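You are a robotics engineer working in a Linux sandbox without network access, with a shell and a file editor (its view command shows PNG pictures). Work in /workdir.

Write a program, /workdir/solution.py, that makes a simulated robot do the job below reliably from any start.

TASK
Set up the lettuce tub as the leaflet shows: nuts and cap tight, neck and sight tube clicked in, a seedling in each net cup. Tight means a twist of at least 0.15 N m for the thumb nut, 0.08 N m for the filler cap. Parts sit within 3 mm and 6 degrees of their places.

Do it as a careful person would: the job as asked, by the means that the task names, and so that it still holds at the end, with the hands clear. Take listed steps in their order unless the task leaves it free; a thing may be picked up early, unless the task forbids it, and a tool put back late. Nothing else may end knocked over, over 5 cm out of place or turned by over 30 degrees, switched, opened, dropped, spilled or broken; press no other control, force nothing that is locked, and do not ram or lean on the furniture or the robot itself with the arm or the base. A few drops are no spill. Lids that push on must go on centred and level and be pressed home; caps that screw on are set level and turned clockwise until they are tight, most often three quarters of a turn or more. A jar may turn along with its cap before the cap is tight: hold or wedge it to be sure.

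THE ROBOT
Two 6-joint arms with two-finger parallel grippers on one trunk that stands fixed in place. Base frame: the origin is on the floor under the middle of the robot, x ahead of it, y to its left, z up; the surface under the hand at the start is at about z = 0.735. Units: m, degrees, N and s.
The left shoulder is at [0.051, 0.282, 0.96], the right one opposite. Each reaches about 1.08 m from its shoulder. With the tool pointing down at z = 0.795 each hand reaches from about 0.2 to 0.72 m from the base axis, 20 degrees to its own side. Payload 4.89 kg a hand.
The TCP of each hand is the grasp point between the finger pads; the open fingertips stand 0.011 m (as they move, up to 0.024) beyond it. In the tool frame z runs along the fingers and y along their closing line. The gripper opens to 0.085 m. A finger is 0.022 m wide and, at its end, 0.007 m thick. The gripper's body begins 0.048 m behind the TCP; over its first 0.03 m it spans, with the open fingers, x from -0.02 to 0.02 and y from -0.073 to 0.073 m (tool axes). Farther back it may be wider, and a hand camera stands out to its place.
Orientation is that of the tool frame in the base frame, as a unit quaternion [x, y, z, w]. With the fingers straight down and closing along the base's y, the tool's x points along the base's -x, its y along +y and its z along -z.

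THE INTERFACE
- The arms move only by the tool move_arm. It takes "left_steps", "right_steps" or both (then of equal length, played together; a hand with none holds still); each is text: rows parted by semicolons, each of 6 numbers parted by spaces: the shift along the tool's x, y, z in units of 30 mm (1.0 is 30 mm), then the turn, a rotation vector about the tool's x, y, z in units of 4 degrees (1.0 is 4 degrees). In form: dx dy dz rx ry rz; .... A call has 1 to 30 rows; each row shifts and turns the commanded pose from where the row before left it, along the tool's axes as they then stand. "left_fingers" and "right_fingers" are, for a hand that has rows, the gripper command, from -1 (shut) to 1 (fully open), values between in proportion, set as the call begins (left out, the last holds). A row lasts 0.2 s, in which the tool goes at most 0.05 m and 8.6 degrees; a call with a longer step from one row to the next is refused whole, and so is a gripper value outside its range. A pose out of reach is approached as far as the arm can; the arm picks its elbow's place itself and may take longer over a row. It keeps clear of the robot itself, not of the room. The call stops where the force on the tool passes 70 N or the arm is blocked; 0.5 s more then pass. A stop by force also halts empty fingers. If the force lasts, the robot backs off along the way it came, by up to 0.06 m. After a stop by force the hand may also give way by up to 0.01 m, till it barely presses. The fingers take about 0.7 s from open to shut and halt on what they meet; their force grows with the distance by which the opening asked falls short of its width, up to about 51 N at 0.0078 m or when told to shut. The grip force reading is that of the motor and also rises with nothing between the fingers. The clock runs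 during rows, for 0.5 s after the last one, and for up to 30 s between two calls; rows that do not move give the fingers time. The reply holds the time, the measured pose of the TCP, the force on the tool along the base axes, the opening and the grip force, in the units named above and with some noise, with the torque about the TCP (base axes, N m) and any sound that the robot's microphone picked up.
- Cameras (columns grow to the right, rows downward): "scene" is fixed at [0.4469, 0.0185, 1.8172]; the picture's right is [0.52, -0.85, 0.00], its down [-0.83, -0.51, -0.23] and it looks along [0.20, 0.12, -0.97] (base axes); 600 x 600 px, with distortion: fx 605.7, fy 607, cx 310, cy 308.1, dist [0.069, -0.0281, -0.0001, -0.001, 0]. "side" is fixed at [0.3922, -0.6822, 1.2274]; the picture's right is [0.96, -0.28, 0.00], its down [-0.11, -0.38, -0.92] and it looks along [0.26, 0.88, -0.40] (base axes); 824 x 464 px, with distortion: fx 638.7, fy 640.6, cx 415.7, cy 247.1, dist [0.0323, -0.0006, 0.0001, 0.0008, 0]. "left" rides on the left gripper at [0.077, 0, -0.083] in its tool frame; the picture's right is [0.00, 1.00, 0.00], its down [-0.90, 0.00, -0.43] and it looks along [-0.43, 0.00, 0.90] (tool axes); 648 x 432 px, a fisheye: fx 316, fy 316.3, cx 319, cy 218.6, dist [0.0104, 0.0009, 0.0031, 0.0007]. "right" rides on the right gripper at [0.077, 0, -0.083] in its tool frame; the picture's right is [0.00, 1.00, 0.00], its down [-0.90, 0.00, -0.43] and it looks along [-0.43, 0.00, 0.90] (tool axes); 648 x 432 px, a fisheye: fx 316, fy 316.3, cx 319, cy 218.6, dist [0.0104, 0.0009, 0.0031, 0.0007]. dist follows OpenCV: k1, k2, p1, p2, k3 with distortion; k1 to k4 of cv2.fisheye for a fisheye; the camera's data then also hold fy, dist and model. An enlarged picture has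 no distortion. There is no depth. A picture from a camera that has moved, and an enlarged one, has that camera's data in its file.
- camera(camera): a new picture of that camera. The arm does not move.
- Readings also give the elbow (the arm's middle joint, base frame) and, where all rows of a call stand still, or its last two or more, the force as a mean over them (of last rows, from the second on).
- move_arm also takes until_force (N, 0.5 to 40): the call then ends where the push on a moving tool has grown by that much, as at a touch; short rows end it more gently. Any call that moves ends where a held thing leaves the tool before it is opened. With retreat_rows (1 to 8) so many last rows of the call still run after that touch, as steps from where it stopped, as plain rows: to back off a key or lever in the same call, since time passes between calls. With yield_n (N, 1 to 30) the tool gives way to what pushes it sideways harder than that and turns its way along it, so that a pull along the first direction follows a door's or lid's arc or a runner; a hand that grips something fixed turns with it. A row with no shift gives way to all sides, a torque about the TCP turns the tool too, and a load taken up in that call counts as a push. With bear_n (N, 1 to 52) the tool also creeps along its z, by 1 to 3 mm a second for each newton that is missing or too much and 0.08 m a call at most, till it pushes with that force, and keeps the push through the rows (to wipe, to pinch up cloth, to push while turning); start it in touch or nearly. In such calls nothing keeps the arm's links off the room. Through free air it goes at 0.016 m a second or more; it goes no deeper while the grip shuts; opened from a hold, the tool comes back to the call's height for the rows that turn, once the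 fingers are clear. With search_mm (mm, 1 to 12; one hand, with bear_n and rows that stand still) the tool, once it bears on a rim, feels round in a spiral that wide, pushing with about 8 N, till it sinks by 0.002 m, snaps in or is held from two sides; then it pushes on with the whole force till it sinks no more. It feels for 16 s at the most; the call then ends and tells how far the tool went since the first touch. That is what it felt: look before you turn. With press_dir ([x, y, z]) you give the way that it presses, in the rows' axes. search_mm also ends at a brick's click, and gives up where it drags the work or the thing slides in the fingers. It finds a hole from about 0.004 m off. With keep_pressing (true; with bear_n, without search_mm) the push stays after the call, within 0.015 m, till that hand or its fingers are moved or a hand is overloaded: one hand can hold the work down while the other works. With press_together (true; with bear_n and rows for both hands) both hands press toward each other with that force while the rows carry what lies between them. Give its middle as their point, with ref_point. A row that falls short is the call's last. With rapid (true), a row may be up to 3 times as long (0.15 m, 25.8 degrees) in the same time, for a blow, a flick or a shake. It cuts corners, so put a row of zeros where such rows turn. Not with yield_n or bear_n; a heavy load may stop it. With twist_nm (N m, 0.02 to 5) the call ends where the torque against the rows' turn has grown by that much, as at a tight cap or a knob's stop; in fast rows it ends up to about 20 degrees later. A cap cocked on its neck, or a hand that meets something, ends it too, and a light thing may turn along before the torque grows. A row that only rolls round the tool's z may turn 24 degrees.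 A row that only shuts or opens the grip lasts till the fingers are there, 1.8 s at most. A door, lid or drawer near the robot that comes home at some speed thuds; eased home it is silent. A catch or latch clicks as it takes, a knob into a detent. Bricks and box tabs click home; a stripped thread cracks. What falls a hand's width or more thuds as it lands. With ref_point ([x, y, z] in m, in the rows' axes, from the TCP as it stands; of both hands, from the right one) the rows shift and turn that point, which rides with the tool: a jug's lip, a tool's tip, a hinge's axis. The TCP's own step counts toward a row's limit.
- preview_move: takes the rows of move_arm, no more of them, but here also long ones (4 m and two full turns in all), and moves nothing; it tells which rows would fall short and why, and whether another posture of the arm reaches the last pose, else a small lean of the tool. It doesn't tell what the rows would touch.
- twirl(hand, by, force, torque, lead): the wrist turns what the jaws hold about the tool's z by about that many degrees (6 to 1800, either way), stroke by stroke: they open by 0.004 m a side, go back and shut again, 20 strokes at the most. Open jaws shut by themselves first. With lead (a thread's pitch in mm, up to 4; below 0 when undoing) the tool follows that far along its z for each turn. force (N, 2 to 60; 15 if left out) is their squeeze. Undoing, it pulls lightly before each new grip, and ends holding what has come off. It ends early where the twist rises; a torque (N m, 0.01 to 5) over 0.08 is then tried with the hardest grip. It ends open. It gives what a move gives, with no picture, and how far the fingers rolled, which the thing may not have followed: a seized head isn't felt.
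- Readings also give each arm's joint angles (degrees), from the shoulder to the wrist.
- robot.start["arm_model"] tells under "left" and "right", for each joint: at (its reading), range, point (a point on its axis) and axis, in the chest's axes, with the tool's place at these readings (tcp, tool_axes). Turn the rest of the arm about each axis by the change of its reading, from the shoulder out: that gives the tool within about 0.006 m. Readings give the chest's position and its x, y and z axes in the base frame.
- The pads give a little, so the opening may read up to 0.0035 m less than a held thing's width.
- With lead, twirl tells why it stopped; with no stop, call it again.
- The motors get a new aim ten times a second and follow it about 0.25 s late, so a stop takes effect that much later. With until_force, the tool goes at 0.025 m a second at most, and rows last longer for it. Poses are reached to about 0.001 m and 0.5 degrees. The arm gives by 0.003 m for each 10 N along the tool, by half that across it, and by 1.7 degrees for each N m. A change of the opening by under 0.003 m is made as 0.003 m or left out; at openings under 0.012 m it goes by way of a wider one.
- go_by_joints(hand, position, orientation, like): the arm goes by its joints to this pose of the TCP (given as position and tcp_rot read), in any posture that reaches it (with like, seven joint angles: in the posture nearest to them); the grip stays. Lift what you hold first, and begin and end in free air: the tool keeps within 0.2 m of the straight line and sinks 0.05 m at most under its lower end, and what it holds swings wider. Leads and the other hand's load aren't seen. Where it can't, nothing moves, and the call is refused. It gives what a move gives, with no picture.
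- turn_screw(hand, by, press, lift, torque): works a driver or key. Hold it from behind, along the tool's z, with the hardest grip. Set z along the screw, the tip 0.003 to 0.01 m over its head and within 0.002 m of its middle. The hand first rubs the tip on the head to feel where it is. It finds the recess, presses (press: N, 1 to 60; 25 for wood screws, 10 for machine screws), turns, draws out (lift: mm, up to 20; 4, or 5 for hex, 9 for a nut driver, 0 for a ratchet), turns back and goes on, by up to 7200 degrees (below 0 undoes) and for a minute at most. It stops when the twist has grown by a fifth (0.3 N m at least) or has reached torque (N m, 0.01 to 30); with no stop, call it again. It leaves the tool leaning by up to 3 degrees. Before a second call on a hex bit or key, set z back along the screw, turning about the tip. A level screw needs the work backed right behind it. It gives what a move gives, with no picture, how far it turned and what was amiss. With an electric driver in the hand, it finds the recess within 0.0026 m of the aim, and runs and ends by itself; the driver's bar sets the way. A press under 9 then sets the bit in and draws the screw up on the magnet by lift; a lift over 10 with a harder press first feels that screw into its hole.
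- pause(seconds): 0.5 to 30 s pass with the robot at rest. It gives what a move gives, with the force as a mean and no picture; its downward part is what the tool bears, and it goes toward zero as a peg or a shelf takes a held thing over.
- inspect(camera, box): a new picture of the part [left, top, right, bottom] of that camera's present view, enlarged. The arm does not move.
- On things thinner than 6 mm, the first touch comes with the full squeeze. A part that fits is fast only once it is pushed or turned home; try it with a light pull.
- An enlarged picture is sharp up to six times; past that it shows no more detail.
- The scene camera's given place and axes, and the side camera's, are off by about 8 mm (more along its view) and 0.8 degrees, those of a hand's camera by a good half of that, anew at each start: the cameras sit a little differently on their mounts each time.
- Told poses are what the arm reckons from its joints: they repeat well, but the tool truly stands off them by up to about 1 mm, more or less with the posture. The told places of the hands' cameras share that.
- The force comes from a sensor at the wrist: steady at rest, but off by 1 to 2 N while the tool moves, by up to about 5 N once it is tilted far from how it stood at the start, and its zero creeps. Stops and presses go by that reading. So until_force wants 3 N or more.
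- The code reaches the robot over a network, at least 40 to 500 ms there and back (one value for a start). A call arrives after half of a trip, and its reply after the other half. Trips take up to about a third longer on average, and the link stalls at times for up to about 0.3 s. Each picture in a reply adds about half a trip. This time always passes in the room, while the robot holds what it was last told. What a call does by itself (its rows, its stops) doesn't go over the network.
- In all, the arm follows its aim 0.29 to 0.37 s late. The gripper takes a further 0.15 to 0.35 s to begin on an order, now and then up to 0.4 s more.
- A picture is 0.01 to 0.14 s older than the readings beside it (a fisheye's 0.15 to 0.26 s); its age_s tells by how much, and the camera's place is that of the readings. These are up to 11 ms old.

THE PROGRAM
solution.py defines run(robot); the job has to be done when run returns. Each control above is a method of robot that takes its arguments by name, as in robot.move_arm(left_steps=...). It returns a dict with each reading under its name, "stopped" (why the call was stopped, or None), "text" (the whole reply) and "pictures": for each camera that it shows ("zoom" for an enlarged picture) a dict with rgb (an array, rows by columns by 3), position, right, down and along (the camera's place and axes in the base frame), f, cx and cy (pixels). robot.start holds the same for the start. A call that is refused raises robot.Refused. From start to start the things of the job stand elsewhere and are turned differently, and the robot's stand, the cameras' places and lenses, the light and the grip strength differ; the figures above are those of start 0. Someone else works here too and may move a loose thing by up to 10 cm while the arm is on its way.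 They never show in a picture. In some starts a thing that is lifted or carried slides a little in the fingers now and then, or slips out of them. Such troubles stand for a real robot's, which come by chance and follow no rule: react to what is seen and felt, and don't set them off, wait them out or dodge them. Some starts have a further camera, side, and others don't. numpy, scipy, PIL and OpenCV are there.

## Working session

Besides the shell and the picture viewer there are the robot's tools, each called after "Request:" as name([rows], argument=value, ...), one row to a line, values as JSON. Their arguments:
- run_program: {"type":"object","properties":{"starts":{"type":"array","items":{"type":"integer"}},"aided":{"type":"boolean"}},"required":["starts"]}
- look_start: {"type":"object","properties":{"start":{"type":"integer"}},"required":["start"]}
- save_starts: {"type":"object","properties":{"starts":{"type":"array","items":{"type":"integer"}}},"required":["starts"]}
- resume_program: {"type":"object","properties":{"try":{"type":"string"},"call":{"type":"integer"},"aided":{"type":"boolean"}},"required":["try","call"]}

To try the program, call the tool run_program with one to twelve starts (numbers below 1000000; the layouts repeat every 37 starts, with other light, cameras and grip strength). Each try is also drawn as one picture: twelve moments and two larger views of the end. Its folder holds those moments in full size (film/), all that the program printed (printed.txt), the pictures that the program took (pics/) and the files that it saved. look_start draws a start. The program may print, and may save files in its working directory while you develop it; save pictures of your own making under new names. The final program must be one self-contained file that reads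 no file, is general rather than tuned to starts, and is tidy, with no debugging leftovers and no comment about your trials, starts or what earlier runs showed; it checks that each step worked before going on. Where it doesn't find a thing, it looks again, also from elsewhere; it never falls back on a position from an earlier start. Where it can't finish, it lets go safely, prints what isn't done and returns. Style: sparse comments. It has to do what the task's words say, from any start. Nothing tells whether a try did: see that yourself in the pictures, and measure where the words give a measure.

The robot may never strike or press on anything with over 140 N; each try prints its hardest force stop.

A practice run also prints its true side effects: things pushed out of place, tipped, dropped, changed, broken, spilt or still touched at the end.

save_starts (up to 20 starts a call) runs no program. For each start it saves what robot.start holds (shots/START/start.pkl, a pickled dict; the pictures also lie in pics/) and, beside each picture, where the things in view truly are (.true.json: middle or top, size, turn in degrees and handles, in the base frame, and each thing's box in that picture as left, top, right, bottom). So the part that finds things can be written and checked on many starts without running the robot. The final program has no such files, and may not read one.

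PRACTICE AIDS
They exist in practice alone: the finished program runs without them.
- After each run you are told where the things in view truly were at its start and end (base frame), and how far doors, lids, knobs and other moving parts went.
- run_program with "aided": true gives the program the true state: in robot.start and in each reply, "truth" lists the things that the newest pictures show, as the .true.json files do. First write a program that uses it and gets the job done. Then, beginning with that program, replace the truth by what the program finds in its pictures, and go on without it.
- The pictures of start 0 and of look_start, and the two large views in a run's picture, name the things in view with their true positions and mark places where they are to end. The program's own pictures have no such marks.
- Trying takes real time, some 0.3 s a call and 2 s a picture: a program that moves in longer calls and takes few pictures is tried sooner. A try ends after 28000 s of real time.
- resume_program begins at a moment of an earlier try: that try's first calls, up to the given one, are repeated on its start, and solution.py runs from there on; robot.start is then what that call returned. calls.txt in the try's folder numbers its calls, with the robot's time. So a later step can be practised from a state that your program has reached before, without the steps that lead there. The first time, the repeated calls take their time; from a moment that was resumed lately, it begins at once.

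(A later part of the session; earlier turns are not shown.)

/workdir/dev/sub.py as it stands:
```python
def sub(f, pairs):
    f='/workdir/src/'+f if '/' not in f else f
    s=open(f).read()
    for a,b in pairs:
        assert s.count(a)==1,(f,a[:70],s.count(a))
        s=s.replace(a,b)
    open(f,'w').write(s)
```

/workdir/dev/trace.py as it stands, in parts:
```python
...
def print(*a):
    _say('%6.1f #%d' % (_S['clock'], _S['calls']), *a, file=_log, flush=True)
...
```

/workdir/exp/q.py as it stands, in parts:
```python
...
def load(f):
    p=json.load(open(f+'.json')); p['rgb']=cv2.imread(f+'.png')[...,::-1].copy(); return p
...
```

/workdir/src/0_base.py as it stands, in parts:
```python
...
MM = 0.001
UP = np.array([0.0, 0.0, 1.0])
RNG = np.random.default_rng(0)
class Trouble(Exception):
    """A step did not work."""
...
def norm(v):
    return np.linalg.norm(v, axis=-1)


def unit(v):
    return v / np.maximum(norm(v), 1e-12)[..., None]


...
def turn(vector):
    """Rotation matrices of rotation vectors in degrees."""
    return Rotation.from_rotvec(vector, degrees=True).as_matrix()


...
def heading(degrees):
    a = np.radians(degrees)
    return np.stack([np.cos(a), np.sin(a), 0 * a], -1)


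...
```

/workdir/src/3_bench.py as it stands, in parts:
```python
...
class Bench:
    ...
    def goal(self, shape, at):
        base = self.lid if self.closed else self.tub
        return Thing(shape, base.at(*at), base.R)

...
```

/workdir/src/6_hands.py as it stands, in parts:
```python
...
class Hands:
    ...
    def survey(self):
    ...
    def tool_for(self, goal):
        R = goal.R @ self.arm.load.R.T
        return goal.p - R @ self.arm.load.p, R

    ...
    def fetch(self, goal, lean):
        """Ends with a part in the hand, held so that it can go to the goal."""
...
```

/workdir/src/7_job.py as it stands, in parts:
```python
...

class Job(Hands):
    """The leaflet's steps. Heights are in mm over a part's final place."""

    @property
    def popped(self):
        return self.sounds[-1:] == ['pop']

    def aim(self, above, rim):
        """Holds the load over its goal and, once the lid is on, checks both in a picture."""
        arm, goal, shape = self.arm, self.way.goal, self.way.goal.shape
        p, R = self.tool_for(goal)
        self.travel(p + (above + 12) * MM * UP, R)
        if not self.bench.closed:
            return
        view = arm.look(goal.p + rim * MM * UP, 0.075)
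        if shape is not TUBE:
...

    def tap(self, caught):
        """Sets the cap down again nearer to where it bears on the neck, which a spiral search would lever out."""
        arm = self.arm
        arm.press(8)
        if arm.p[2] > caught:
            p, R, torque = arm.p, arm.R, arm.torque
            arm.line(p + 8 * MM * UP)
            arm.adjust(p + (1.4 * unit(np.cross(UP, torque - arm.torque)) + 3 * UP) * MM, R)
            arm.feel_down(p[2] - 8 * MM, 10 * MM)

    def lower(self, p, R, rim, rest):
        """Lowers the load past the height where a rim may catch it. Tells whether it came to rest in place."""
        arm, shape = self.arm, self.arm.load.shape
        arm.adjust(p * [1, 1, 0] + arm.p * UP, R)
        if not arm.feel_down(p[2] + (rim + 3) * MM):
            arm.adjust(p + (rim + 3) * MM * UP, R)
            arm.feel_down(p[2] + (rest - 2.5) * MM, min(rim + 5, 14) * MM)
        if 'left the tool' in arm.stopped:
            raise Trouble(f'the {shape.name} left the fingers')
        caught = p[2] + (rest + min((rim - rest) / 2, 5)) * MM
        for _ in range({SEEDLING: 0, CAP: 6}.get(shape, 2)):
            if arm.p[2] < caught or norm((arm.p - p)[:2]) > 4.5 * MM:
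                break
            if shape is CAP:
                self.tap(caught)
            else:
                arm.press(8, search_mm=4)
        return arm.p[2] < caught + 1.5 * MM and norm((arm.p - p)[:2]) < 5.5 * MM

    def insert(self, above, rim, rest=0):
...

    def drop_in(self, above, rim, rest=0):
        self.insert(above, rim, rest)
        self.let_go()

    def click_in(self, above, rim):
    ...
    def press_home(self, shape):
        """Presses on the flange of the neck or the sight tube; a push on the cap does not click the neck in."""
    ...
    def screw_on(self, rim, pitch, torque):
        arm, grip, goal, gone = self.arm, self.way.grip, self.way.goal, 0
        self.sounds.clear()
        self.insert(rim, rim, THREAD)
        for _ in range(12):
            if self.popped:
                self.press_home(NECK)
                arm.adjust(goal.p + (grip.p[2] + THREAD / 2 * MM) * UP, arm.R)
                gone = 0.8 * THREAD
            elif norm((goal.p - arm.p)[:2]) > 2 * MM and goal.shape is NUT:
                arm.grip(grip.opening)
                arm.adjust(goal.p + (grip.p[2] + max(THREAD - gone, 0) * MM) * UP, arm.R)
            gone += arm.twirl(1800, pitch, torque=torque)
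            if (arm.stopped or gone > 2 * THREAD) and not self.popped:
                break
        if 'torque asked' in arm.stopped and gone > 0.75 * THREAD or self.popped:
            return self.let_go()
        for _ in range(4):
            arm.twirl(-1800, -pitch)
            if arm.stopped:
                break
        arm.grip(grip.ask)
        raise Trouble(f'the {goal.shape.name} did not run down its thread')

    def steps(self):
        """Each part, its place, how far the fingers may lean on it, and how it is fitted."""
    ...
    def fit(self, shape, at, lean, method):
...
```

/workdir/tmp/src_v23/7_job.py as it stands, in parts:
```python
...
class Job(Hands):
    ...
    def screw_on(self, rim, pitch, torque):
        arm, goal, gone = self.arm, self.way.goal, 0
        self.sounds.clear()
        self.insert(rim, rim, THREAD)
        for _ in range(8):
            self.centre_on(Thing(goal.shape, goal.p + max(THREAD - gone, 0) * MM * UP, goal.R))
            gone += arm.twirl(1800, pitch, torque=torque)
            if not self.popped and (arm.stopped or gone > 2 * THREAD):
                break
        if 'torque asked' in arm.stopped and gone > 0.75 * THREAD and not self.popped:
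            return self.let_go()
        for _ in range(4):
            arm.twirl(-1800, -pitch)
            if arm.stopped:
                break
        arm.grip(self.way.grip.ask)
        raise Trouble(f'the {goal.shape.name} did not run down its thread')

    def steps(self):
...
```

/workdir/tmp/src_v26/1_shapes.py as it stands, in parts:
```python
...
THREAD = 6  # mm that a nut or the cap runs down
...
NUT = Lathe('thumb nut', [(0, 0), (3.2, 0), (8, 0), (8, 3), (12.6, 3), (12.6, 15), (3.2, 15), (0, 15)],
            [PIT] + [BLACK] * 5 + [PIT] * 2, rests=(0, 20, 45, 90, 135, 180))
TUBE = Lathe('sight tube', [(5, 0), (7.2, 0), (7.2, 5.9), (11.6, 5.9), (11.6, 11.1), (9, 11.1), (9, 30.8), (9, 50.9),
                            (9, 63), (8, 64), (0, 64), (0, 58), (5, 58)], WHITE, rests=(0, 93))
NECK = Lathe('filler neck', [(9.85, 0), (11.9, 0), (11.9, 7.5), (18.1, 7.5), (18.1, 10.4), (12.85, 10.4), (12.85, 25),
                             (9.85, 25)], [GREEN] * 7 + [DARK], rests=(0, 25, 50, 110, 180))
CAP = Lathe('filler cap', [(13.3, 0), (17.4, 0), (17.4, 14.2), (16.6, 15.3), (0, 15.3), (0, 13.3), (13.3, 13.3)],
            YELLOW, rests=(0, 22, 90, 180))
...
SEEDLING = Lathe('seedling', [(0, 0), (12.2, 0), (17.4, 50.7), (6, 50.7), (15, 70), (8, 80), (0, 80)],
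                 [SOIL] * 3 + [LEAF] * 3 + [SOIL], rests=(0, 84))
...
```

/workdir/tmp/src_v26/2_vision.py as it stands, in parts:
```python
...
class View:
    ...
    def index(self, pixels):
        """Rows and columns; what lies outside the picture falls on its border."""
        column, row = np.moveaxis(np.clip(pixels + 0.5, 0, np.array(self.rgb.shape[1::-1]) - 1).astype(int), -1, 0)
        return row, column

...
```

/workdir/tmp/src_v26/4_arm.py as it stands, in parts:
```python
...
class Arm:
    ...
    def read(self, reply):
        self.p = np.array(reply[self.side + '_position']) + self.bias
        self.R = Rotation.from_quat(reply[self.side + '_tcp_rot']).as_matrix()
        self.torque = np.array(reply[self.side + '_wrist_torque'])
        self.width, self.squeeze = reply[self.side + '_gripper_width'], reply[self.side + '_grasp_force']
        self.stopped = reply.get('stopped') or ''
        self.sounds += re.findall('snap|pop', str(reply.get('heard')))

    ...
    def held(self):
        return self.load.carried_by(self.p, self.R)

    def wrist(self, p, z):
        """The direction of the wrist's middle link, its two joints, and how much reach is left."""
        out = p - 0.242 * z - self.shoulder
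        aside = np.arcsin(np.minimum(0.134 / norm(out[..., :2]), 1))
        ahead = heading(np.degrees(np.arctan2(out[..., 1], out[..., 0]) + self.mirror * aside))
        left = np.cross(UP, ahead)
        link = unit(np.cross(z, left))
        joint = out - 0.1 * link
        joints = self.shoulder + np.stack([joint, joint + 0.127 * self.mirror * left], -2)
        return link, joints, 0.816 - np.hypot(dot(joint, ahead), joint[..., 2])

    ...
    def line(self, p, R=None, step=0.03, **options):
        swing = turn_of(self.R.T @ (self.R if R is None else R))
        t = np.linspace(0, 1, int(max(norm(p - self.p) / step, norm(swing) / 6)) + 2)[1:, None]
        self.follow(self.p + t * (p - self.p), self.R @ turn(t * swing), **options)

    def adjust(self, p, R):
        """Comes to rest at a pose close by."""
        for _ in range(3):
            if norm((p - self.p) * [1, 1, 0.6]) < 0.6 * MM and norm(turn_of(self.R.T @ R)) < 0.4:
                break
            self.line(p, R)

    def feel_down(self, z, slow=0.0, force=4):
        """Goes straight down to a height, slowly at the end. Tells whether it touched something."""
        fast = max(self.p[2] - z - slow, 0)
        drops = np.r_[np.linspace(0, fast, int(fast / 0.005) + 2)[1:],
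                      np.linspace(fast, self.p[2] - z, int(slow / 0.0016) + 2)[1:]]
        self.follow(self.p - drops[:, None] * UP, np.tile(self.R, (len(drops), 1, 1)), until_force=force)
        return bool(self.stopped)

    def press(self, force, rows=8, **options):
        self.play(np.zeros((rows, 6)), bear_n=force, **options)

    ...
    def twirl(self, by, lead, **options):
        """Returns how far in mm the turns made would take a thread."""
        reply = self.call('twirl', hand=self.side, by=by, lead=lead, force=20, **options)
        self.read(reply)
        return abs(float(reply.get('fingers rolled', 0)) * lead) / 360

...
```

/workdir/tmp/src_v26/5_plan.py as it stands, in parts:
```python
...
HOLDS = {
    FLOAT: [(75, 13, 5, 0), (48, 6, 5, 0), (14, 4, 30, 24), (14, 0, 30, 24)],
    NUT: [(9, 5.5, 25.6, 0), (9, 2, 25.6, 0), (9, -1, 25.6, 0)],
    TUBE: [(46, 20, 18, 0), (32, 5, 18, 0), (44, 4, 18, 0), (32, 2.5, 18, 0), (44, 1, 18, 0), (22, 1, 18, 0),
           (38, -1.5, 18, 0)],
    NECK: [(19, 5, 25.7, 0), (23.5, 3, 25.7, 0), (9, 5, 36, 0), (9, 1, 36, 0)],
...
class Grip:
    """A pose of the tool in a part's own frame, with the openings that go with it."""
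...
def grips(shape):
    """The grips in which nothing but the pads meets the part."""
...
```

View /workdir/tmp/s.png

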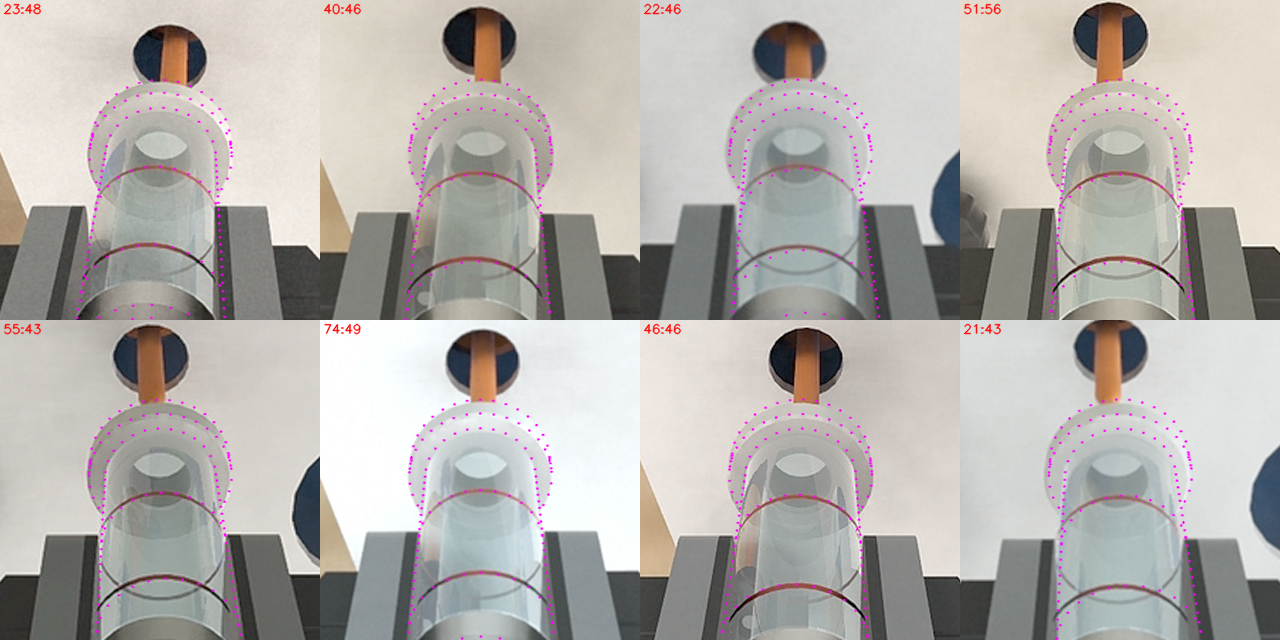

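```bash
cd /workdir && cp -r src tmp/src_v27 && python3 - <<'E'
exec(open('dev/sub.py').read())
sub('4_arm.py',[("""        self.torque = np.array(reply[self.side + '_wrist_torque'])
""","""        self.force, self.torque = (np.array(reply[self.side + key]) for key in ('_ft_force', '_wrist_torque'))
""")])
sub('7_job.py',[('''    def tap(self, caught):
        """Sets the cap down again nearer to where it bears on the neck, which a spiral search would lever out."""
        arm = self.arm
        arm.press(8)
        if arm.p[2] > caught:
            p, R, torque = arm.p, arm.R, arm.torque
            arm.line(p + 8 * MM * UP)
            arm.adjust(p + (1.4 * unit(np.cross(UP, torque - arm.torque)) + 3 * UP) * MM, R)
            arm.feel_down(p[2] - 8 * MM, 10 * MM)
''','''    def tap(self, caught, step):
        """Feels on which side the load bears, and sets it down again so many mm further to that side."""
        arm = self.arm
        arm.press(8)
        if arm.p[2] > caught:
            p, R, force, torque = arm.p, arm.R, arm.force, arm.torque
            arm.line(p + 8 * MM * UP, still=4)
            moment = torque - arm.torque - np.cross(arm.held.p - arm.p, force - arm.force)
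            arm.adjust(p + (step * unit(np.cross(UP, moment)) + 3 * UP) * MM, R)
            arm.feel_down(p[2] - 8 * MM, 10 * MM)
'''),
('''        for _ in range({SEEDLING: 0, CAP: 6}.get(shape, 2)):
            if arm.p[2] < caught or norm((arm.p - p)[:2]) > 4.5 * MM:
                break
            if shape is CAP:
                self.tap(caught)
''','''        for _ in range(0 if shape is SEEDLING else 6 if shape in TAPS else 2):
            if arm.p[2] < caught or norm((arm.p - p)[:2]) > 4.5 * MM:
                break
            if shape in TAPS:
                self.tap(caught, TAPS[shape])
'''),
('''class Job(Hands):''','''TAPS = {CAP: 1.4, TUBE: -1.0}  # a spiral search would lever the neck out, and twist the tube in the fingers


class Job(Hands):'''),
('''        arm, grip, goal, gone = self.arm, self.way.grip, self.way.goal, 0
        self.sounds.clear()
        self.insert(rim, rim, THREAD)
        for _ in range(12):
            if self.popped:
                self.press_home(NECK)
                arm.adjust(goal.p + (grip.p[2] + THREAD / 2 * MM) * UP, arm.R)
                gone = 0.8 * THREAD
            elif norm((goal.p - arm.p)[:2]) > 2 * MM and goal.shape is NUT:
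                arm.grip(grip.opening)
                arm.adjust(goal.p + (grip.p[2] + max(THREAD - gone, 0) * MM) * UP, arm.R)
            gone += arm.twirl(1800, pitch, torque=torque)
''','''        arm, goal, gone = self.arm, self.way.goal, 0
        grip = Grip(HOLDS[goal.shape][0], 0, 0, 0, 13)
        self.sounds.clear()
        self.insert(rim, rim, THREAD)
        for _ in range(12):
            seat = goal.p + (grip.p[2] + max(THREAD - gone, 0) * MM) * UP
            if goal.shape is CAP:
                seat[:2] = arm.p[:2]
            if self.popped:
                self.press_home(NECK)
                arm.adjust(goal.p + (grip.p[2] + THREAD / 2 * MM) * UP, arm.R)
                gone = 0.8 * THREAD
            elif norm(seat - arm.p) > 2.5 * MM:
                arm.grip(grip.opening)
                arm.adjust(seat, arm.R)
            gone += arm.twirl(1800, pitch, torque=torque)
''')])
E
cat > dev/x_tube.py <<'E'

# ======== experiment: the tube is lowered many times, with known offsets ========
_tap = Job.tap
_T = dict(n=0, hole=None)
def _tp(self, caught, step):
    arm = self.arm; rec = []
    read = arm.read
    def rd(r): read(r); rec.append((arm.p, arm.force, arm.torque))
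    arm.read = rd; lever = arm.held.p - arm.p
    try: _tap(self, caught, step)
    finally: del arm.read
    _T['n'] += 1
    if len(rec) > 1:
        (p, f, t), (_, f0, t0) = rec[:2]; raw = np.cross(UP, t - t0) / (f - f0)[2] / MM; cor = np.cross(UP, t - t0 - np.cross(lever, f - f0)) / (f - f0)[2] / MM
        print('TAP off', ((p - _T['hole']) / MM)[:2], 'raw', raw[:2], 'cor', cor[:2], 'F', f - f0)
Job.tap = _tp
def _asm(self):
    self.survey(); steps = list(self.steps())
    for s in steps[:2]: self.fit(*s)
    shape, at, lean, _ = steps[4]
    self.fetch(self.bench.goal(shape, at), lean); arm = self.arm
    for k in range(14):
        self.aim(30.5, 5.9); p, R = self.tool_for(self.way.goal); _T.update(n=0, hole=p)
        d = (0, 1, 1.7)[k % 3] * MM * heading(RNG.uniform(0, 360))
        ok = self.lower(p + d, R, 5.9, 1.6)
        print('TRIAL', (d / MM)[:2], ok, 'taps', _T['n'], 'end', (arm.p - p) / MM)
        arm.line(arm.p * [1, 1, 0] + (p + 42.5 * MM) * UP, step=0.008)
    self.click_in(30.5, 5.9)
Job.assemble = _asm
E
./build.sh dev/trace.py dev/x_tube.py
```

```text
1855 solution.py
```

Request:
run_program(starts=[23,50])

```text
start 23: the program ran to its end; ended at 772 s after 414 calls; force stops 0; side effects: none; picture: runs/037_start23/film.png
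truly, at the start (base frame, m): level float middle [0.625, -0.03, 0.792], turned 149.0 degrees; holed tub lid middle [0.755, 0.51, 0.77], turned 0.0 degrees; net cup middle [0.71, 0.015, 0.767], turned -90.0 degrees; lettuce seedling middle [0.88, 0.404, 0.786], turned -90.0 degrees; net cup middle [0.718, -0.096, 0.767], turned 165.0 degrees; lettuce seedling middle [0.881, 0.335, 0.786], turned -23.0 degrees; net cup middle [0.433, -0.023, 0.758], turned -27.0 degrees; lettuce seedling middle [0.881, 0.266, 0.786], turned 44.0 degrees; net cup middle [0.795, 0.015, 0.767], turned -90.0 degrees; lettuce seedling middle [0.88, 0.196, 0.786], turned 111.0 degrees; net cup middle [0.795, -0.07, 0.767], turned -90.0 degrees; lettuce seedling middle [0.879, 0.125, 0.786], turned 178.0 degrees; net cup middle [0.891, -0.189, 0.767], turned 79.0 degrees; lettuce seedling middle [0.879, 0.054, 0.786], turned -115.0 degrees; thumb nut middle [0.739, -0.176, 0.751], turned -147.0 degrees; thumb nut middle [0.542, -0.049, 0.742], turned 169.0 degrees
truly, at the end (base frame, m): level float middle [0.66, 0.129, 0.796], turned 136.0 degrees; holed tub lid middle [0.712, 0.228, 0.83], turned -90.0 degrees; net cup middle [0.71, 0.015, 0.767], turned -90.0 degrees; lettuce seedling middle [0.88, 0.404, 0.786], turned -90.0 degrees; net cup middle [0.718, -0.096, 0.767], turned 165.0 degrees; lettuce seedling middle [0.881, 0.334, 0.786], turned -23.0 degrees; net cup middle [0.433, -0.023, 0.758], turned -27.0 degrees; lettuce seedling middle [0.881, 0.266, 0.786], turned 44.0 degrees; net cup middle [0.795, 0.015, 0.767], turned -90.0 degrees; lettuce seedling middle [0.88, 0.196, 0.786], turned 111.0 degrees; net cup middle [0.505, 0.173, 0.758], turned -79.0 degrees; lettuce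 seedling middle [0.879, 0.125, 0.786], turned 178.0 degrees; net cup middle [0.891, -0.189, 0.767], turned 79.0 degrees; lettuce seedling middle [0.88, 0.054, 0.786], turned -115.0 degrees; thumb nut middle [0.739, -0.176, 0.751], turned -147.0 degrees; thumb nut middle [0.542, -0.049, 0.742], turned 169.0 degrees

start 50: the program ran to its end; ended at 770 s after 420 calls; force stops 0; side effects: none; picture: runs/037_start50/film.png
truly, at the start (base frame, m): level float middle [0.497, -0.224, 0.783], turned -167.0 degrees; holed tub lid middle [0.805, 0.46, 0.77], turned 0.0 degrees; net cup middle [0.752, -0.098, 0.767], turned 80.0 degrees; lettuce seedling middle [0.93, 0.354, 0.786], turned -90.0 degrees; net cup middle [0.537, -0.104, 0.758], turned 76.0 degrees; lettuce seedling middle [0.931, 0.285, 0.786], turned -23.0 degrees; net cup middle [0.77, -0.22, 0.767], turned 42.0 degrees; lettuce seedling middle [0.931, 0.216, 0.786], turned 44.0 degrees; net cup middle [0.772, -0.02, 0.767], turned -61.0 degrees; lettuce seedling middle [0.894, 0.137, 0.786], turned 176.0 degrees; net cup middle [0.845, -0.12, 0.767], turned -90.0 degrees; lettuce seedling middle [0.929, 0.075, 0.786], turned 178.0 degrees; net cup middle [0.845, -0.205, 0.767], turned -90.0 degrees; lettuce seedling middle [0.929, 0.004, 0.786], turned -115.0 degrees; thumb nut middle [0.688, -0.101, 0.751], turned -63.0 degrees; thumb nut middle [0.7, -0.217, 0.751], turned -74.0 degrees
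truly, at the end (base frame, m): level float middle [0.71, 0.079, 0.796], turned -156.0 degrees; holed tub lid middle [0.763, 0.181, 0.83], turned -90.0 degrees; net cup middle [0.752, -0.098, 0.767], turned 80.0 degrees; lettuce seedling middle [0.93, 0.354, 0.786], turned -90.0 degrees; net cup middle [0.537, -0.104, 0.758], turned 76.0 degrees; lettuce seedling middle [0.931, 0.285, 0.786], turned -23.0 degrees; net cup middle [0.77, -0.22, 0.767], turned 42.0 degrees; lettuce seedling middle [0.931, 0.216, 0.786], turned 44.0 degrees; net cup middle [0.772, -0.02, 0.767], turned -61.0 degrees; lettuce seedling middle [0.894, 0.137, 0.786], turned 176.0 degrees; net cup middle [0.845, -0.12, 0.767], turned -90.0 degrees; lettuce seedling middle [0.929, 0.075, 0.786], turned 178.0 degrees; net cup middle [0.845, -0.205, 0.767], turned -90.0 degrees; lettuce seedling middle [0.93, 0.004, 0.786], turned -115.0 degrees; thumb nut middle [0.688, -0.101, 0.751], turned -63.0 degrees; thumb nut middle [0.7, -0.217, 0.751], turned -74.0 degrees
```

```bash
cd /workdir && for s in 23 50; do echo == $s; grep -e TAP -e TRIAL -e HEARD -e Stopped -e Error runs/037_start$s/log.txt | sed -e 's/^ *[0-9.]* #[0-9]* //' -e 's/  */ /g' -e 's/\[ /[/g' | cut -c1-130; done
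```

```text
== 23
TAP off [0.25 -0.21] raw [2.6 10.39] cor [15.63 8.82] F [-1.5 0.2 7.7]
TAP off [-0.35 -0.31] raw [-16.18 -2.94] cor [-4.32 -7.57] F [-1.2 0.5 6.8]
TRIAL [-0. 0.] True taps 2 end [0.45 -0.01 1.2 ]
TRIAL [-0.92 0.39] True taps 0 end [-0.84 0.82 0.89]
TAP off [0.59 1.6 ] raw [-6.06 -1.52] cor [9.04 -11.28] F [-1.5 1. 6.6]
TAP off [0.09 2.1 ] raw [0. 1.11] cor [16.61 -4.55] F [-2.2 0.8 9. ]
TAP off [-1.11 2.3 ] raw [-10.29 1.47] cor [1.06 -8.45] F [-1.1 1. 6.8]
TAP off [-1.01 3.3 ] raw [-18.67 17.33] cor [-12.56 17.72] F [-0.6 -0.1 7.5]
TAP off [0.09 2.3 ] raw [-8.7 13.04] cor [3.31 9.79] F [-1.2 0.3 6.9]
TAP off [-0.11 0.9 ] raw [2.7 5.41] cor [17.43 -0.26] F [-1.6 0.6 7.4]
TRIAL [0.39 1.66] False taps 6 end [-0.81 1.6 5.31]
TRIAL [0. -0.] True taps 0 end [0.37 -0.08 0.84]
TAP off [0.89 1.09] raw [1.45 13.04] cor [19.04 11.66] F [-1.8 0.1 6.9]
TRIAL [0.35 0.94] True taps 1 end [-0.21 0.69 0.64]
TAP off [0.81 0.94] raw [-16.28 12.79] cor [-2.95 14.24] F [-1.7 -0.2 8.6]
TAP off [1.01 0.04] raw [-6.76 4.05] cor [4.29 -2.07] F [-1.2 0.7 7.4]
TAP off [0.41 0.44] raw [-1.16 16.28] cor [13.66 13.25] F [-1.9 0.4 8.6]
TAP off [-0.59 -0.26] raw [-23.08 7.69] cor [-15.53 5.67] F [-0.7 0.2 6.5]
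TAP off [0.11 -0.86] raw [-6.94 -6.94] cor [6.18 -14.13] F [-1.4 0.8 7.2]
TRIAL [1. 1.37] True taps 5 end [-0.29 -0.06 0.76]
TRIAL [0. -0.] True taps 0 end [-0.07 -0.05 0.45]
TAP off [0.68 0.8 ] raw [-12.86 7.14] cor [-1.21 5.27] F [-1.2 0.2 7. ]
TAP off [0.28 -0.4 ] raw [-5.63 4.23] cor [4.95 -0.34] F [-1.1 0.5 7.1]
TAP off [-1.22 -0.3 ] raw [-0. -8.79] cor [16.87 -18.01] F [-2.3 1.3 9.1]
TAP off [-1.62 0.5 ] raw [-13.75 -8.75] cor [-3.48 -17.62] F [-1.2 1.1 8. ]
TRIAL [0.82 0.58] True taps 4 end [-1.02 1.2 0.8 ]
TAP off [-1.43 0.45] raw [-21.33 6.67] cor [-12.14 4.91] F [-1. 0.2 7.5]
TRIAL [-1.53 0.73] True taps 1 end [-0.13 0.15 0.45]
TRIAL [-0. -0.] True taps 0 end [0.35 0.49 0.63]
TAP off [1.15 0.65] raw [-7.46 -2.99] cor [6.59 -11.65] F [-1.4 0.9 6.7]
TAP off [0.45 1.15] raw [-13.1 -3.57] cor [2.07 -14.32] F [-1.9 1.4 8.4]
TAP off [-0.15 1.85] raw [-18.75 0. ] cor [-10.09 -9.07] F [-0.8 0.9 6.4]
TAP off [0.45 2.35] raw [-18.6 1.16] cor [-9.01 -7.84] F [-1.2 1.2 8.6]
TAP off [1.05 3.15] raw [-2.86 8.57] cor [12.46 6.7 ] F [-1.6 0.2 7. ]
TAP off [0.25 2.25] raw [-10.96 16.44] cor [-0.65 13.76] F [-1.1 0.3 7.3]
TRIAL [0.63 0.78] True taps 6 end [0.25 0.95 4.97]
TAP off [-1.77 -0.24] raw [-8. -10.67] cor [4.22 -21.92] F [-1.4 1.3 7.5]
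TAP off [-2.17 0.56] raw [-16.18 5.88] cor [-3.66 2.93] F [-1.3 0.3 6.8]
TAP off [-1.17 -0.44] raw [-30. 1.43] cor [-25.57 -4.14] F [-0.4 0.6 7. ]
TRIAL [-1.6 -0.58] True taps 3 end [0.03 -0.54 0.56]
TAP off [-0.51 -0.45] raw [-10.67 -4. ] cor [2.94 -10.06] F [-1.5 0.7 7.5]
TAP off [-0.91 0.45] raw [-23.29 15.07] cor [-18.13 15.88] F [-0.5 -0.1 7.3]
TAP off [-0.81 -0.55] raw [-30.43 4.35] cor [-21.3 -1.3] F [-0.9 0.6 6.9]
TAP off [0.79 -0.75] raw [-8.99 1.12] cor [6.21 -3.99] F [-2. 0.7 8.9]
TRIAL [-0. 0.] True taps 4 end [0.49 -0.15 0.81]
TAP off [1.03 0.53] raw [-3.33 4.44] cor [11.68 -1.46] F [-2. 0.8 9. ]
TAP off [0.53 0.43] raw [-16.85 17.98] cor [-10.05 19.62] F [-0.9 -0.3 8.9]
TAP off [0.93 -0.37] raw [-3.45 5.75] cor [11.63 0.06] F [-2. 0.7 8.7]
TRIAL [0.89 0.45] True taps 3 end [-0.27 -0.37 0.79]
move l 8 {'bear_n': 50} [-45.9 -103.2 52.5] F [-9. 4. 48.] w17.3 g51.0 HEARD 'snap'
== 50
TAP off [-0.19 0.08] raw [-9.88 6.17] cor [-0.41 17.65] F [-1.2 -1.5 8.1]
TRIAL [-0. -0.] True taps 1 end [-0.79 -0.92 1.52]
TAP off [-1.35 -0.06] raw [-9.52 -1.19] cor [-6.87 4.66] F [-0.4 -0.8 8.4]
TAP off [-0.45 -0.46] raw [6.25 -10. ] cor [19.69 -7.04] F [-1.7 -0.4 8. ]
TAP off [-0.95 0.04] raw [-22.99 -8.05] cor [-21.8 -3.12] F [-0.2 -0.7 8.7]
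TRIAL [-0.97 -0.24] True taps 3 end [-0.05 0.44 1.22]
TAP off [0.19 -1.4 ] raw [1.33 -12. ] cor [18.27 -6.24] F [-2. -0.7 7.5]
TAP off [-0.91 -1. ] raw [-18.82 -8.24] cor [-10.76 -1.67] F [-1.1 -0.9 8.5]
TAP off [0.49 -0.7 ] raw [-9.57 -6.38] cor [1. 0.18] F [-1.6 -1. 9.4]
TAP off [-1.01 -1.1 ] raw [-14.29 -26.19] cor [-7.75 -28.16] F [-0.9 0.2 8.4]
TRIAL [0.4 -1.65] True taps 4 end [-1.31 -0.5 1.11]
TRIAL [-0. 0.] True taps 0 end [-0.63 0.22 0.9 ]
TAP off [0.81 0.69] raw [1.2 -4.82] cor [11.65 2.01] F [-1.4 -0.9 8.3]
TAP off [-0.19 0.79] raw [-12.66 5.06] cor [-3.3 15.52] F [-1.2 -1.3 7.9]
TAP off [-0.19 0.09] raw [2.13 -4.26] cor [16.11 3.81] F [-2.1 -1.2 9.4]
TRIAL [0.82 0.57] True taps 3 end [-0.89 0.09 0.75]
TAP off [1.2 -1.23] raw [-1.23 -9.88] cor [13.5 -1.41] F [-1.9 -1.1 8.1]
TAP off [0. -1.83] raw [-14.43 -7.22] cor [-8.19 -2.2 ] F [-1. -0.8 9.7]
TAP off [0.7 -1.63] raw [8.54 -2.44] cor [26.33 5.29] F [-2.3 -1. 8.2]
TAP off [-0.4 -2.13] raw [-11.69 -12.99] cor [-2.78 -8.94] F [-1.1 -0.5 7.7]
TAP off [0.1 -1.23] raw [-8.64 -9.88] cor [0.6 -5.24] F [-1.2 -0.6 8.1]
TAP off [0.3 -0.03] raw [-9.57 -8.51] cor [2.35 -1.82] F [-1.8 -1. 9.4]
TRIAL [1.26 -1.14] False taps 6 end [-0.8 -0.03 5.58]
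TAP off [0.29 0.21] raw [-3.85 -6.41] cor [9.08 0.07] F [-1.6 -0.8 7.8]
TAP off [-0.81 -0.09] raw [-5.88 -4.71] cor [2.15 1.99] F [-1.1 -0.9 8.5]
TAP off [-2.31 -0.89] raw [-20.27 -13.51] cor [-13.61 -11.04] F [-0.8 -0.3 7.4]
TAP off [-1.71 0.11] raw [-10.13 -6.33] cor [1.82 0.06] F [-1.5 -0.8 7.9]
TAP off [-2.21 0.21] raw [-5.94 5.94] cor [7.17 17.95] F [-2.1 -1.9 10.1]
TAP off [-2.61 -0.79] raw [-6.82 -11.36] cor [3.13 -6.37] F [-1.4 -0.7 8.8]
TRIAL [-0. 0.] True taps 6 end [-3.31 0.41 5.24]
TAP off [-0.68 0.75] raw [-23.38 7.79] cor [-16.15 21.07] F [-0.9 -1.6 7.7]
TRIAL [-0.85 0.52] True taps 1 end [-0.28 -0.15 0.23]
TAP off [1.59 -1.69] raw [-7.89 -3.95] cor [5.38 6.1 ] F [-1.6 -1.2 7.6]
TAP off [0.49 -2.09] raw [0. -5.13] cor [15.41 2.18] F [-1.9 -0.9 7.8]
TAP off [-0.51 -1.69] raw [-8.86 5.06] cor [0.63 17.18] F [-1.2 -1.5 7.9]
TAP off [-0.91 -2.69] raw [-3.8 -2.53] cor [7.67 4.95] F [-1.5 -0.9 7.9]
TAP off [-1.61 -2.79] raw [-6.94 -1.39] cor [10.2 6.81] F [-2. -0.9 7.2]
TAP off [-2.81 -2.99] raw [-4.82 8.43] cor [8.43 21.67] F [-1.8 -1.7 8.3]
TRIAL [1. -1.37] False taps 6 end [-3.11 -3.79 5.36]
TRIAL [0. -0.] True taps 0 end [0.38 0.31 0.55]
TAP off [-0.23 -1.37] raw [-5.06 -11.39] cor [6.06 -6.63] F [-1.4 -0.6 7.9]
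TAP off [-0.83 -0.37] raw [10. -15.71] cor [29.06 -16.79] F [-2.1 0.1 7. ]
TAP off [-1.43 0.03] raw [-7.69 2.56] cor [2.75 11.53] F [-1.3 -1.1 7.8]
TAP off [-1.93 -0.97] raw [-7.78 -4.44] cor [6.97 3.31] F [-2.1 -1.1 9. ]
TAP off [-2.53 -1.07] raw [-22.08 -5.19] cor [-15.69 3.05] F [-0.8 -1. 7.7]
TAP off [-1.53 -0.97] raw [-9.52 -14.29] cor [0.15 -10.59] F [-1.3 -0.5 8.4]
TRIAL [-0.34 -0.94] False taps 6 end [-1.33 0.03 5.35]
TAP off [1.57 0.88] raw [-6.33 -6.33] cor [5.74 0.1 ] F [-1.5 -0.8 7.9]
TAP off [0.47 1.08] raw [-11.7 -5.32] cor [-0.91 4.19] F [-1.6 -1.4 9.4]
TAP off [1.07 0.18] raw [1.28 -6.41] cor [15.99 -0.73] F [-1.8 -0.7 7.8]
TRIAL [1.59 0.6 ] True taps 3 end [0.47 0.58 0.4 ]
TRIAL [-0. 0.] True taps 0 end [-0.14 0.41 0.73]
TRIAL [-0.96 -0.28] True taps 0 end [-0.21 0.19 0.22]
TAP off [-0.72 0.33] raw [-8.16 -13.27] cor [0.21 -9.42] F [-1.3 -0.6 9.8]
move r 8 {'bear_n': 50} [-46.7 -98.3 49.3] F [-2. -3. 37.] w17.3 g37.8 HEARD 'snap'
```

```bash
cd /workdir && python3 - <<'E'
exec(open('dev/sub.py').read())
s=open('src/7_job.py').read()
a=s.index("    def tap(self"); b=s.index("    def drop_in(self")
s=s[:a]+'''    def tap(self, R, target=None):
        """Lifts the load off a rim and sets it down again: over a target, or else nearer to where it bore."""
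        arm = self.arm
        p, force, torque = arm.p, arm.force, arm.torque
        arm.line(p + 8 * MM * UP, still=4)
        if target is None:
            moment = torque - arm.torque - np.cross(arm.held.p - arm.p, force - arm.force)
            target = p + 1.4 * MM * unit(np.cross(UP, moment))
        arm.adjust(target * [1, 1, 0] + (p + 3 * MM) * UP, R)
        arm.feel_down(p[2] - 8 * MM, 10 * MM)

    def lower(self, p, R, rim, rest):
        """Lowers the load past the height where a rim may catch it. Tells whether it came to rest in place."""
        arm, shape, drop = self.arm, self.arm.load.shape, min(rim - rest, 10) * MM
        arm.adjust(p * [1, 1, 0] + arm.p * UP, R)
        if not arm.feel_down(p[2] + (rim + 3) * MM):
            arm.adjust(p + (rim + 3) * MM * UP, R)
            arm.feel_down(p[2] + (rest - 2.5) * MM, min(rim + 5, 14) * MM)
        caught = p[2] + rest * MM + drop / 2
        for k in range({SEEDLING: 0, CAP: 6, TUBE: 9}.get(shape, 2)):
            if arm.p[2] < caught or norm((arm.p - p)[:2]) > 4.5 * MM or arm.lost:
                break
            if shape is CAP:  # a spiral search may lever the neck out
                arm.press(8)
                if arm.p[2] > caught:
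                    self.tap(R)
            elif shape is TUBE and k < 8:  # or twist the tube in the fingers
                self.tap(R, p + (0.7 + 0.1 * k) * MM * heading(137.0 * k))
            else:
                arm.press(8, search_mm=4)
        if arm.lost:
            raise Trouble(f'the {shape.name} left the fingers')
        return arm.p[2] < caught + drop / 8 and norm((arm.p - p)[:2]) < 5.5 * MM

    def insert(self, above, rim, rest=0):
        arm = self.arm
        for twist in (0,) if arm.load.shape is TUBE else (0, 0.7, -0.7):
            self.aim(above, rim)
            p, R = self.tool_for(self.way.goal)
            if self.lower(p, turn(twist * UP) @ R, rim, rest):
                return
            arm.line(arm.p * [1, 1, 0] + (p + (above + 12) * MM) * UP, step=0.008)
        raise Trouble(f'the {arm.load.shape.name} did not go in')

'''+s[b:]
s=s.replace('''TAPS = {CAP: 1.4, TUBE: -1.0}  # a spiral search would lever the neck out, and twist the tube in the fingers


''','')
open('src/7_job.py','w').write(s)
sub('4_arm.py',[('''    def wrist(self, p, z):''','''    @property
    def lost(self):
        return 'left the tool' in self.stopped

    def wrist(self, p, z):''')])
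E
cat > dev/x_tube.py <<'E'

# ======== experiment: tube and cap are lowered many times, with known offsets ========
_tap = Job.tap
_T = dict(n=0)
def _tp(self, *a): _T['n'] += 1; _tap(self, *a)
Job.tap = _tp
def _trials(self, step, n, above, rim, rest, sizes):
    shape, at, lean, method = step
    self.fetch(self.bench.goal(shape, at), lean); arm = self.arm
    for k in range(n):
        self.aim(above, rim); p, R = self.tool_for(self.way.goal); _T.update(n=0)
        d = sizes[k % 3] * MM * heading(RNG.uniform(0, 360))
        ok = self.lower(p + d, R, rim, rest)
        print('TRIAL', shape.name, (d / MM)[:2], ok, 'taps', _T['n'], 'end', (arm.p - p) / MM)
        arm.line(arm.p * [1, 1, 0] + (p + (above + 12) * MM) * UP, step=0.008)
    method(); self.bench.fitted.append(self.bench.goal(shape, at))
_plan0 = plan
def _asm(self):
    self.survey(); steps = list(self.steps())
    for s in steps[:2]: self.fit(*s)
    _trials(self, steps[4], 12, 30.5, 5.9, 1.6, (0, 0.8, 1.3))
    self.fit(*steps[5])
    HOLDS[CAP].insert(0, HOLDS[CAP][2]); g = [x for x in grips(CAP)]; HOLDS[CAP].pop(0)
    _trials(self, steps[6], 6, 10.7, 10.7, THREAD, (1.2, 2, 2.5))
    HOLDS[NUT].insert(0, HOLDS[NUT][2]); g = grips(NUT); HOLDS[NUT].pop(0)
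    self.fit(*steps[2])
grips.cache_clear()
Job.assemble = _asm
E
./build.sh dev/trace.py dev/x_tube.py; grep -n "grips(" src/*.py | cut -c1-120
```

```text
1859 solution.py
src/5_plan.py:39:def grips(shape):
src/5_plan.py:89:    choices = [grip for grip in grips(thing.shape) if abs(grip.lean) <= lean and grip.lack <= lack]
src/5_plan.py:117:    shape, choices = thing.shape, [grip for grip in grips(thing.shape) if not grip.lack]
```

Request:
run_program(starts=[40,50,54], aided=true)

```text
start 40: the program ran to its end; ended at 1028 s after 592 calls; force stops 0; side effects: none; picture: runs/038_start40/film.png
truly, at the start (base frame, m): level float middle [0.356, -0.01, 0.783], turned 4.0 degrees; holed tub lid middle [0.655, 0.51, 0.77], turned 0.0 degrees; net cup middle [0.592, -0.033, 0.767], turned 160.0 degrees; lettuce seedling middle [0.78, 0.404, 0.786], turned -90.0 degrees; net cup middle [0.422, -0.013, 0.758], turned -166.0 degrees; lettuce seedling middle [0.781, 0.335, 0.786], turned -23.0 degrees; net cup middle [0.651, -0.157, 0.767], turned 45.0 degrees; lettuce seedling middle [0.781, 0.266, 0.786], turned 44.0 degrees; net cup middle [0.684, 0.026, 0.767], turned -72.0 degrees; lettuce seedling middle [0.78, 0.196, 0.786], turned 111.0 degrees; net cup middle [0.723, -0.06, 0.767], turned 96.0 degrees; lettuce seedling middle [0.779, 0.125, 0.786], turned 178.0 degrees; net cup middle [0.739, -0.168, 0.767], turned -122.0 degrees; lettuce seedling middle [0.779, 0.054, 0.786], turned -115.0 degrees; thumb nut middle [0.555, -0.118, 0.751], turned 118.0 degrees; thumb nut middle [0.507, 0.011, 0.751], turned -109.0 degrees
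truly, at the end (base frame, m): level float middle [0.559, 0.128, 0.796], turned -26.0 degrees; holed tub lid middle [0.61, 0.228, 0.83], turned -90.0 degrees; net cup middle [0.592, -0.033, 0.767], turned 160.0 degrees; lettuce seedling middle [0.78, 0.404, 0.786], turned -90.0 degrees; net cup middle [0.422, -0.013, 0.758], turned -166.0 degrees; lettuce seedling middle [0.781, 0.334, 0.786], turned -23.0 degrees; net cup middle [0.651, -0.157, 0.767], turned 45.0 degrees; lettuce seedling middle [0.781, 0.266, 0.786], turned 44.0 degrees; net cup middle [0.684, 0.026, 0.767], turned -72.0 degrees; lettuce seedling middle [0.78, 0.196, 0.786], turned 111.0 degrees; net cup middle [0.723, -0.06, 0.767], turned 96.0 degrees; lettuce seedling middle [0.779, 0.125, 0.786], turned 178.0 degrees; net cup middle [0.739, -0.168, 0.767], turned -122.0 degrees; lettuce seedling middle [0.78, 0.054, 0.786], turned -115.0 degrees; thumb nut middle [0.555, -0.118, 0.751], turned 118.0 degrees; thumb nut middle [0.507, 0.011, 0.751], turned -109.0 degrees

start 50: the program ran to its end; ended at 937 s after 506 calls; force stops 0; side effects: none; picture: runs/038_start50/film.png
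truly, at the start (base frame, m): level float middle [0.497, -0.224, 0.783], turned -167.0 degrees; holed tub lid middle [0.805, 0.46, 0.77], turned 0.0 degrees; net cup middle [0.752, -0.098, 0.767], turned 80.0 degrees; lettuce seedling middle [0.93, 0.354, 0.786], turned -90.0 degrees; net cup middle [0.537, -0.104, 0.758], turned 76.0 degrees; lettuce seedling middle [0.931, 0.285, 0.786], turned -23.0 degrees; net cup middle [0.77, -0.22, 0.767], turned 42.0 degrees; lettuce seedling middle [0.931, 0.216, 0.786], turned 44.0 degrees; net cup middle [0.772, -0.02, 0.767], turned -61.0 degrees; lettuce seedling middle [0.894, 0.137, 0.786], turned 176.0 degrees; net cup middle [0.845, -0.12, 0.767], turned -90.0 degrees; lettuce seedling middle [0.929, 0.075, 0.786], turned 178.0 degrees; net cup middle [0.845, -0.205, 0.767], turned -90.0 degrees; lettuce seedling middle [0.929, 0.004, 0.786], turned -115.0 degrees; thumb nut middle [0.688, -0.101, 0.751], turned -63.0 degrees; thumb nut middle [0.7, -0.217, 0.751], turned -74.0 degrees
truly, at the end (base frame, m): level float middle [0.71, 0.078, 0.796], turned -137.0 degrees; holed tub lid middle [0.537, 0.227, 0.75], turned -89.0 degrees; net cup middle [0.752, -0.098, 0.767], turned 80.0 degrees; lettuce seedling middle [0.93, 0.353, 0.786], turned -90.0 degrees; net cup middle [0.537, -0.104, 0.758], turned 76.0 degrees; lettuce seedling middle [0.931, 0.284, 0.786], turned -23.0 degrees; net cup middle [0.77, -0.22, 0.767], turned 42.0 degrees; lettuce seedling middle [0.931, 0.216, 0.786], turned 44.0 degrees; net cup middle [0.772, -0.02, 0.767], turned -61.0 degrees; lettuce seedling middle [0.894, 0.137, 0.786], turned 176.0 degrees; net cup middle [0.845, -0.12, 0.767], turned -90.0 degrees; lettuce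 seedling middle [0.929, 0.075, 0.786], turned 178.0 degrees; net cup middle [0.845, -0.205, 0.767], turned -90.0 degrees; lettuce seedling middle [0.93, 0.004, 0.786], turned -115.0 degrees; thumb nut middle [0.688, -0.101, 0.751], turned -63.0 degrees; thumb nut middle [0.7, -0.217, 0.751], turned -74.0 degrees

start 54: the program ran to its end; ended at 467 s after 206 calls; force stops 0; side effects: none; picture: runs/038_start54/film.png
truly, at the start (base frame, m): level float middle [0.587, -0.001, 0.792], turned -167.0 degrees; holed tub lid middle [0.705, 0.51, 0.77], turned 0.0 degrees; net cup middle [0.549, -0.164, 0.767], turned 107.0 degrees; lettuce seedling middle [0.83, 0.404, 0.786], turned -90.0 degrees; net cup middle [0.66, -0.059, 0.767], turned 106.0 degrees; lettuce seedling middle [0.831, 0.334, 0.786], turned -23.0 degrees; net cup middle [0.432, 0.018, 0.758], turned 82.0 degrees; lettuce seedling middle [0.831, 0.266, 0.786], turned 44.0 degrees; net cup middle [0.757, 0.028, 0.767], turned 57.0 degrees; lettuce seedling middle [0.83, 0.196, 0.786], turned 111.0 degrees; net cup middle [0.745, -0.07, 0.767], turned -90.0 degrees; lettuce seedling middle [0.829, 0.125, 0.786], turned 178.0 degrees; net cup middle [0.745, -0.155, 0.767], turned -90.0 degrees; lettuce seedling middle [0.83, 0.054, 0.786], turned -115.0 degrees; thumb nut middle [0.58, -0.08, 0.751], turned -134.0 degrees; thumb nut middle [0.526, -0.002, 0.742], turned -72.0 degrees
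truly, at the end (base frame, m): level float middle [0.608, 0.128, 0.796], turned 179.0 degrees; holed tub lid middle [0.691, 0.235, 0.839], turned -75.0 degrees; net cup middle [0.549, -0.166, 0.767], turned 108.0 degrees; lettuce seedling middle [0.83, 0.402, 0.786], turned -90.0 degrees; net cup middle [0.66, -0.061, 0.767], turned 107.0 degrees; lettuce seedling middle [0.831, 0.333, 0.786], turned -23.0 degrees; net cup middle [0.432, 0.018, 0.758], turned 82.0 degrees; lettuce seedling middle [0.83, 0.264, 0.786], turned 44.0 degrees; net cup middle [0.757, 0.027, 0.767], turned 57.0 degrees; lettuce seedling middle [0.829, 0.195, 0.786], turned 111.0 degrees; net cup middle [0.745, -0.071, 0.767], turned -90.0 degrees; lettuce seedling middle [0.829, 0.123, 0.786], turned 179.0 degrees; net cup middle [0.745, -0.156, 0.767], turned -90.0 degrees; lettuce seedling middle [0.829, 0.052, 0.786], turned -115.0 degrees; thumb nut middle [0.58, -0.082, 0.751], turned -134.0 degrees; thumb nut middle [0.526, -0.002, 0.742], turned -72.0 degrees
```

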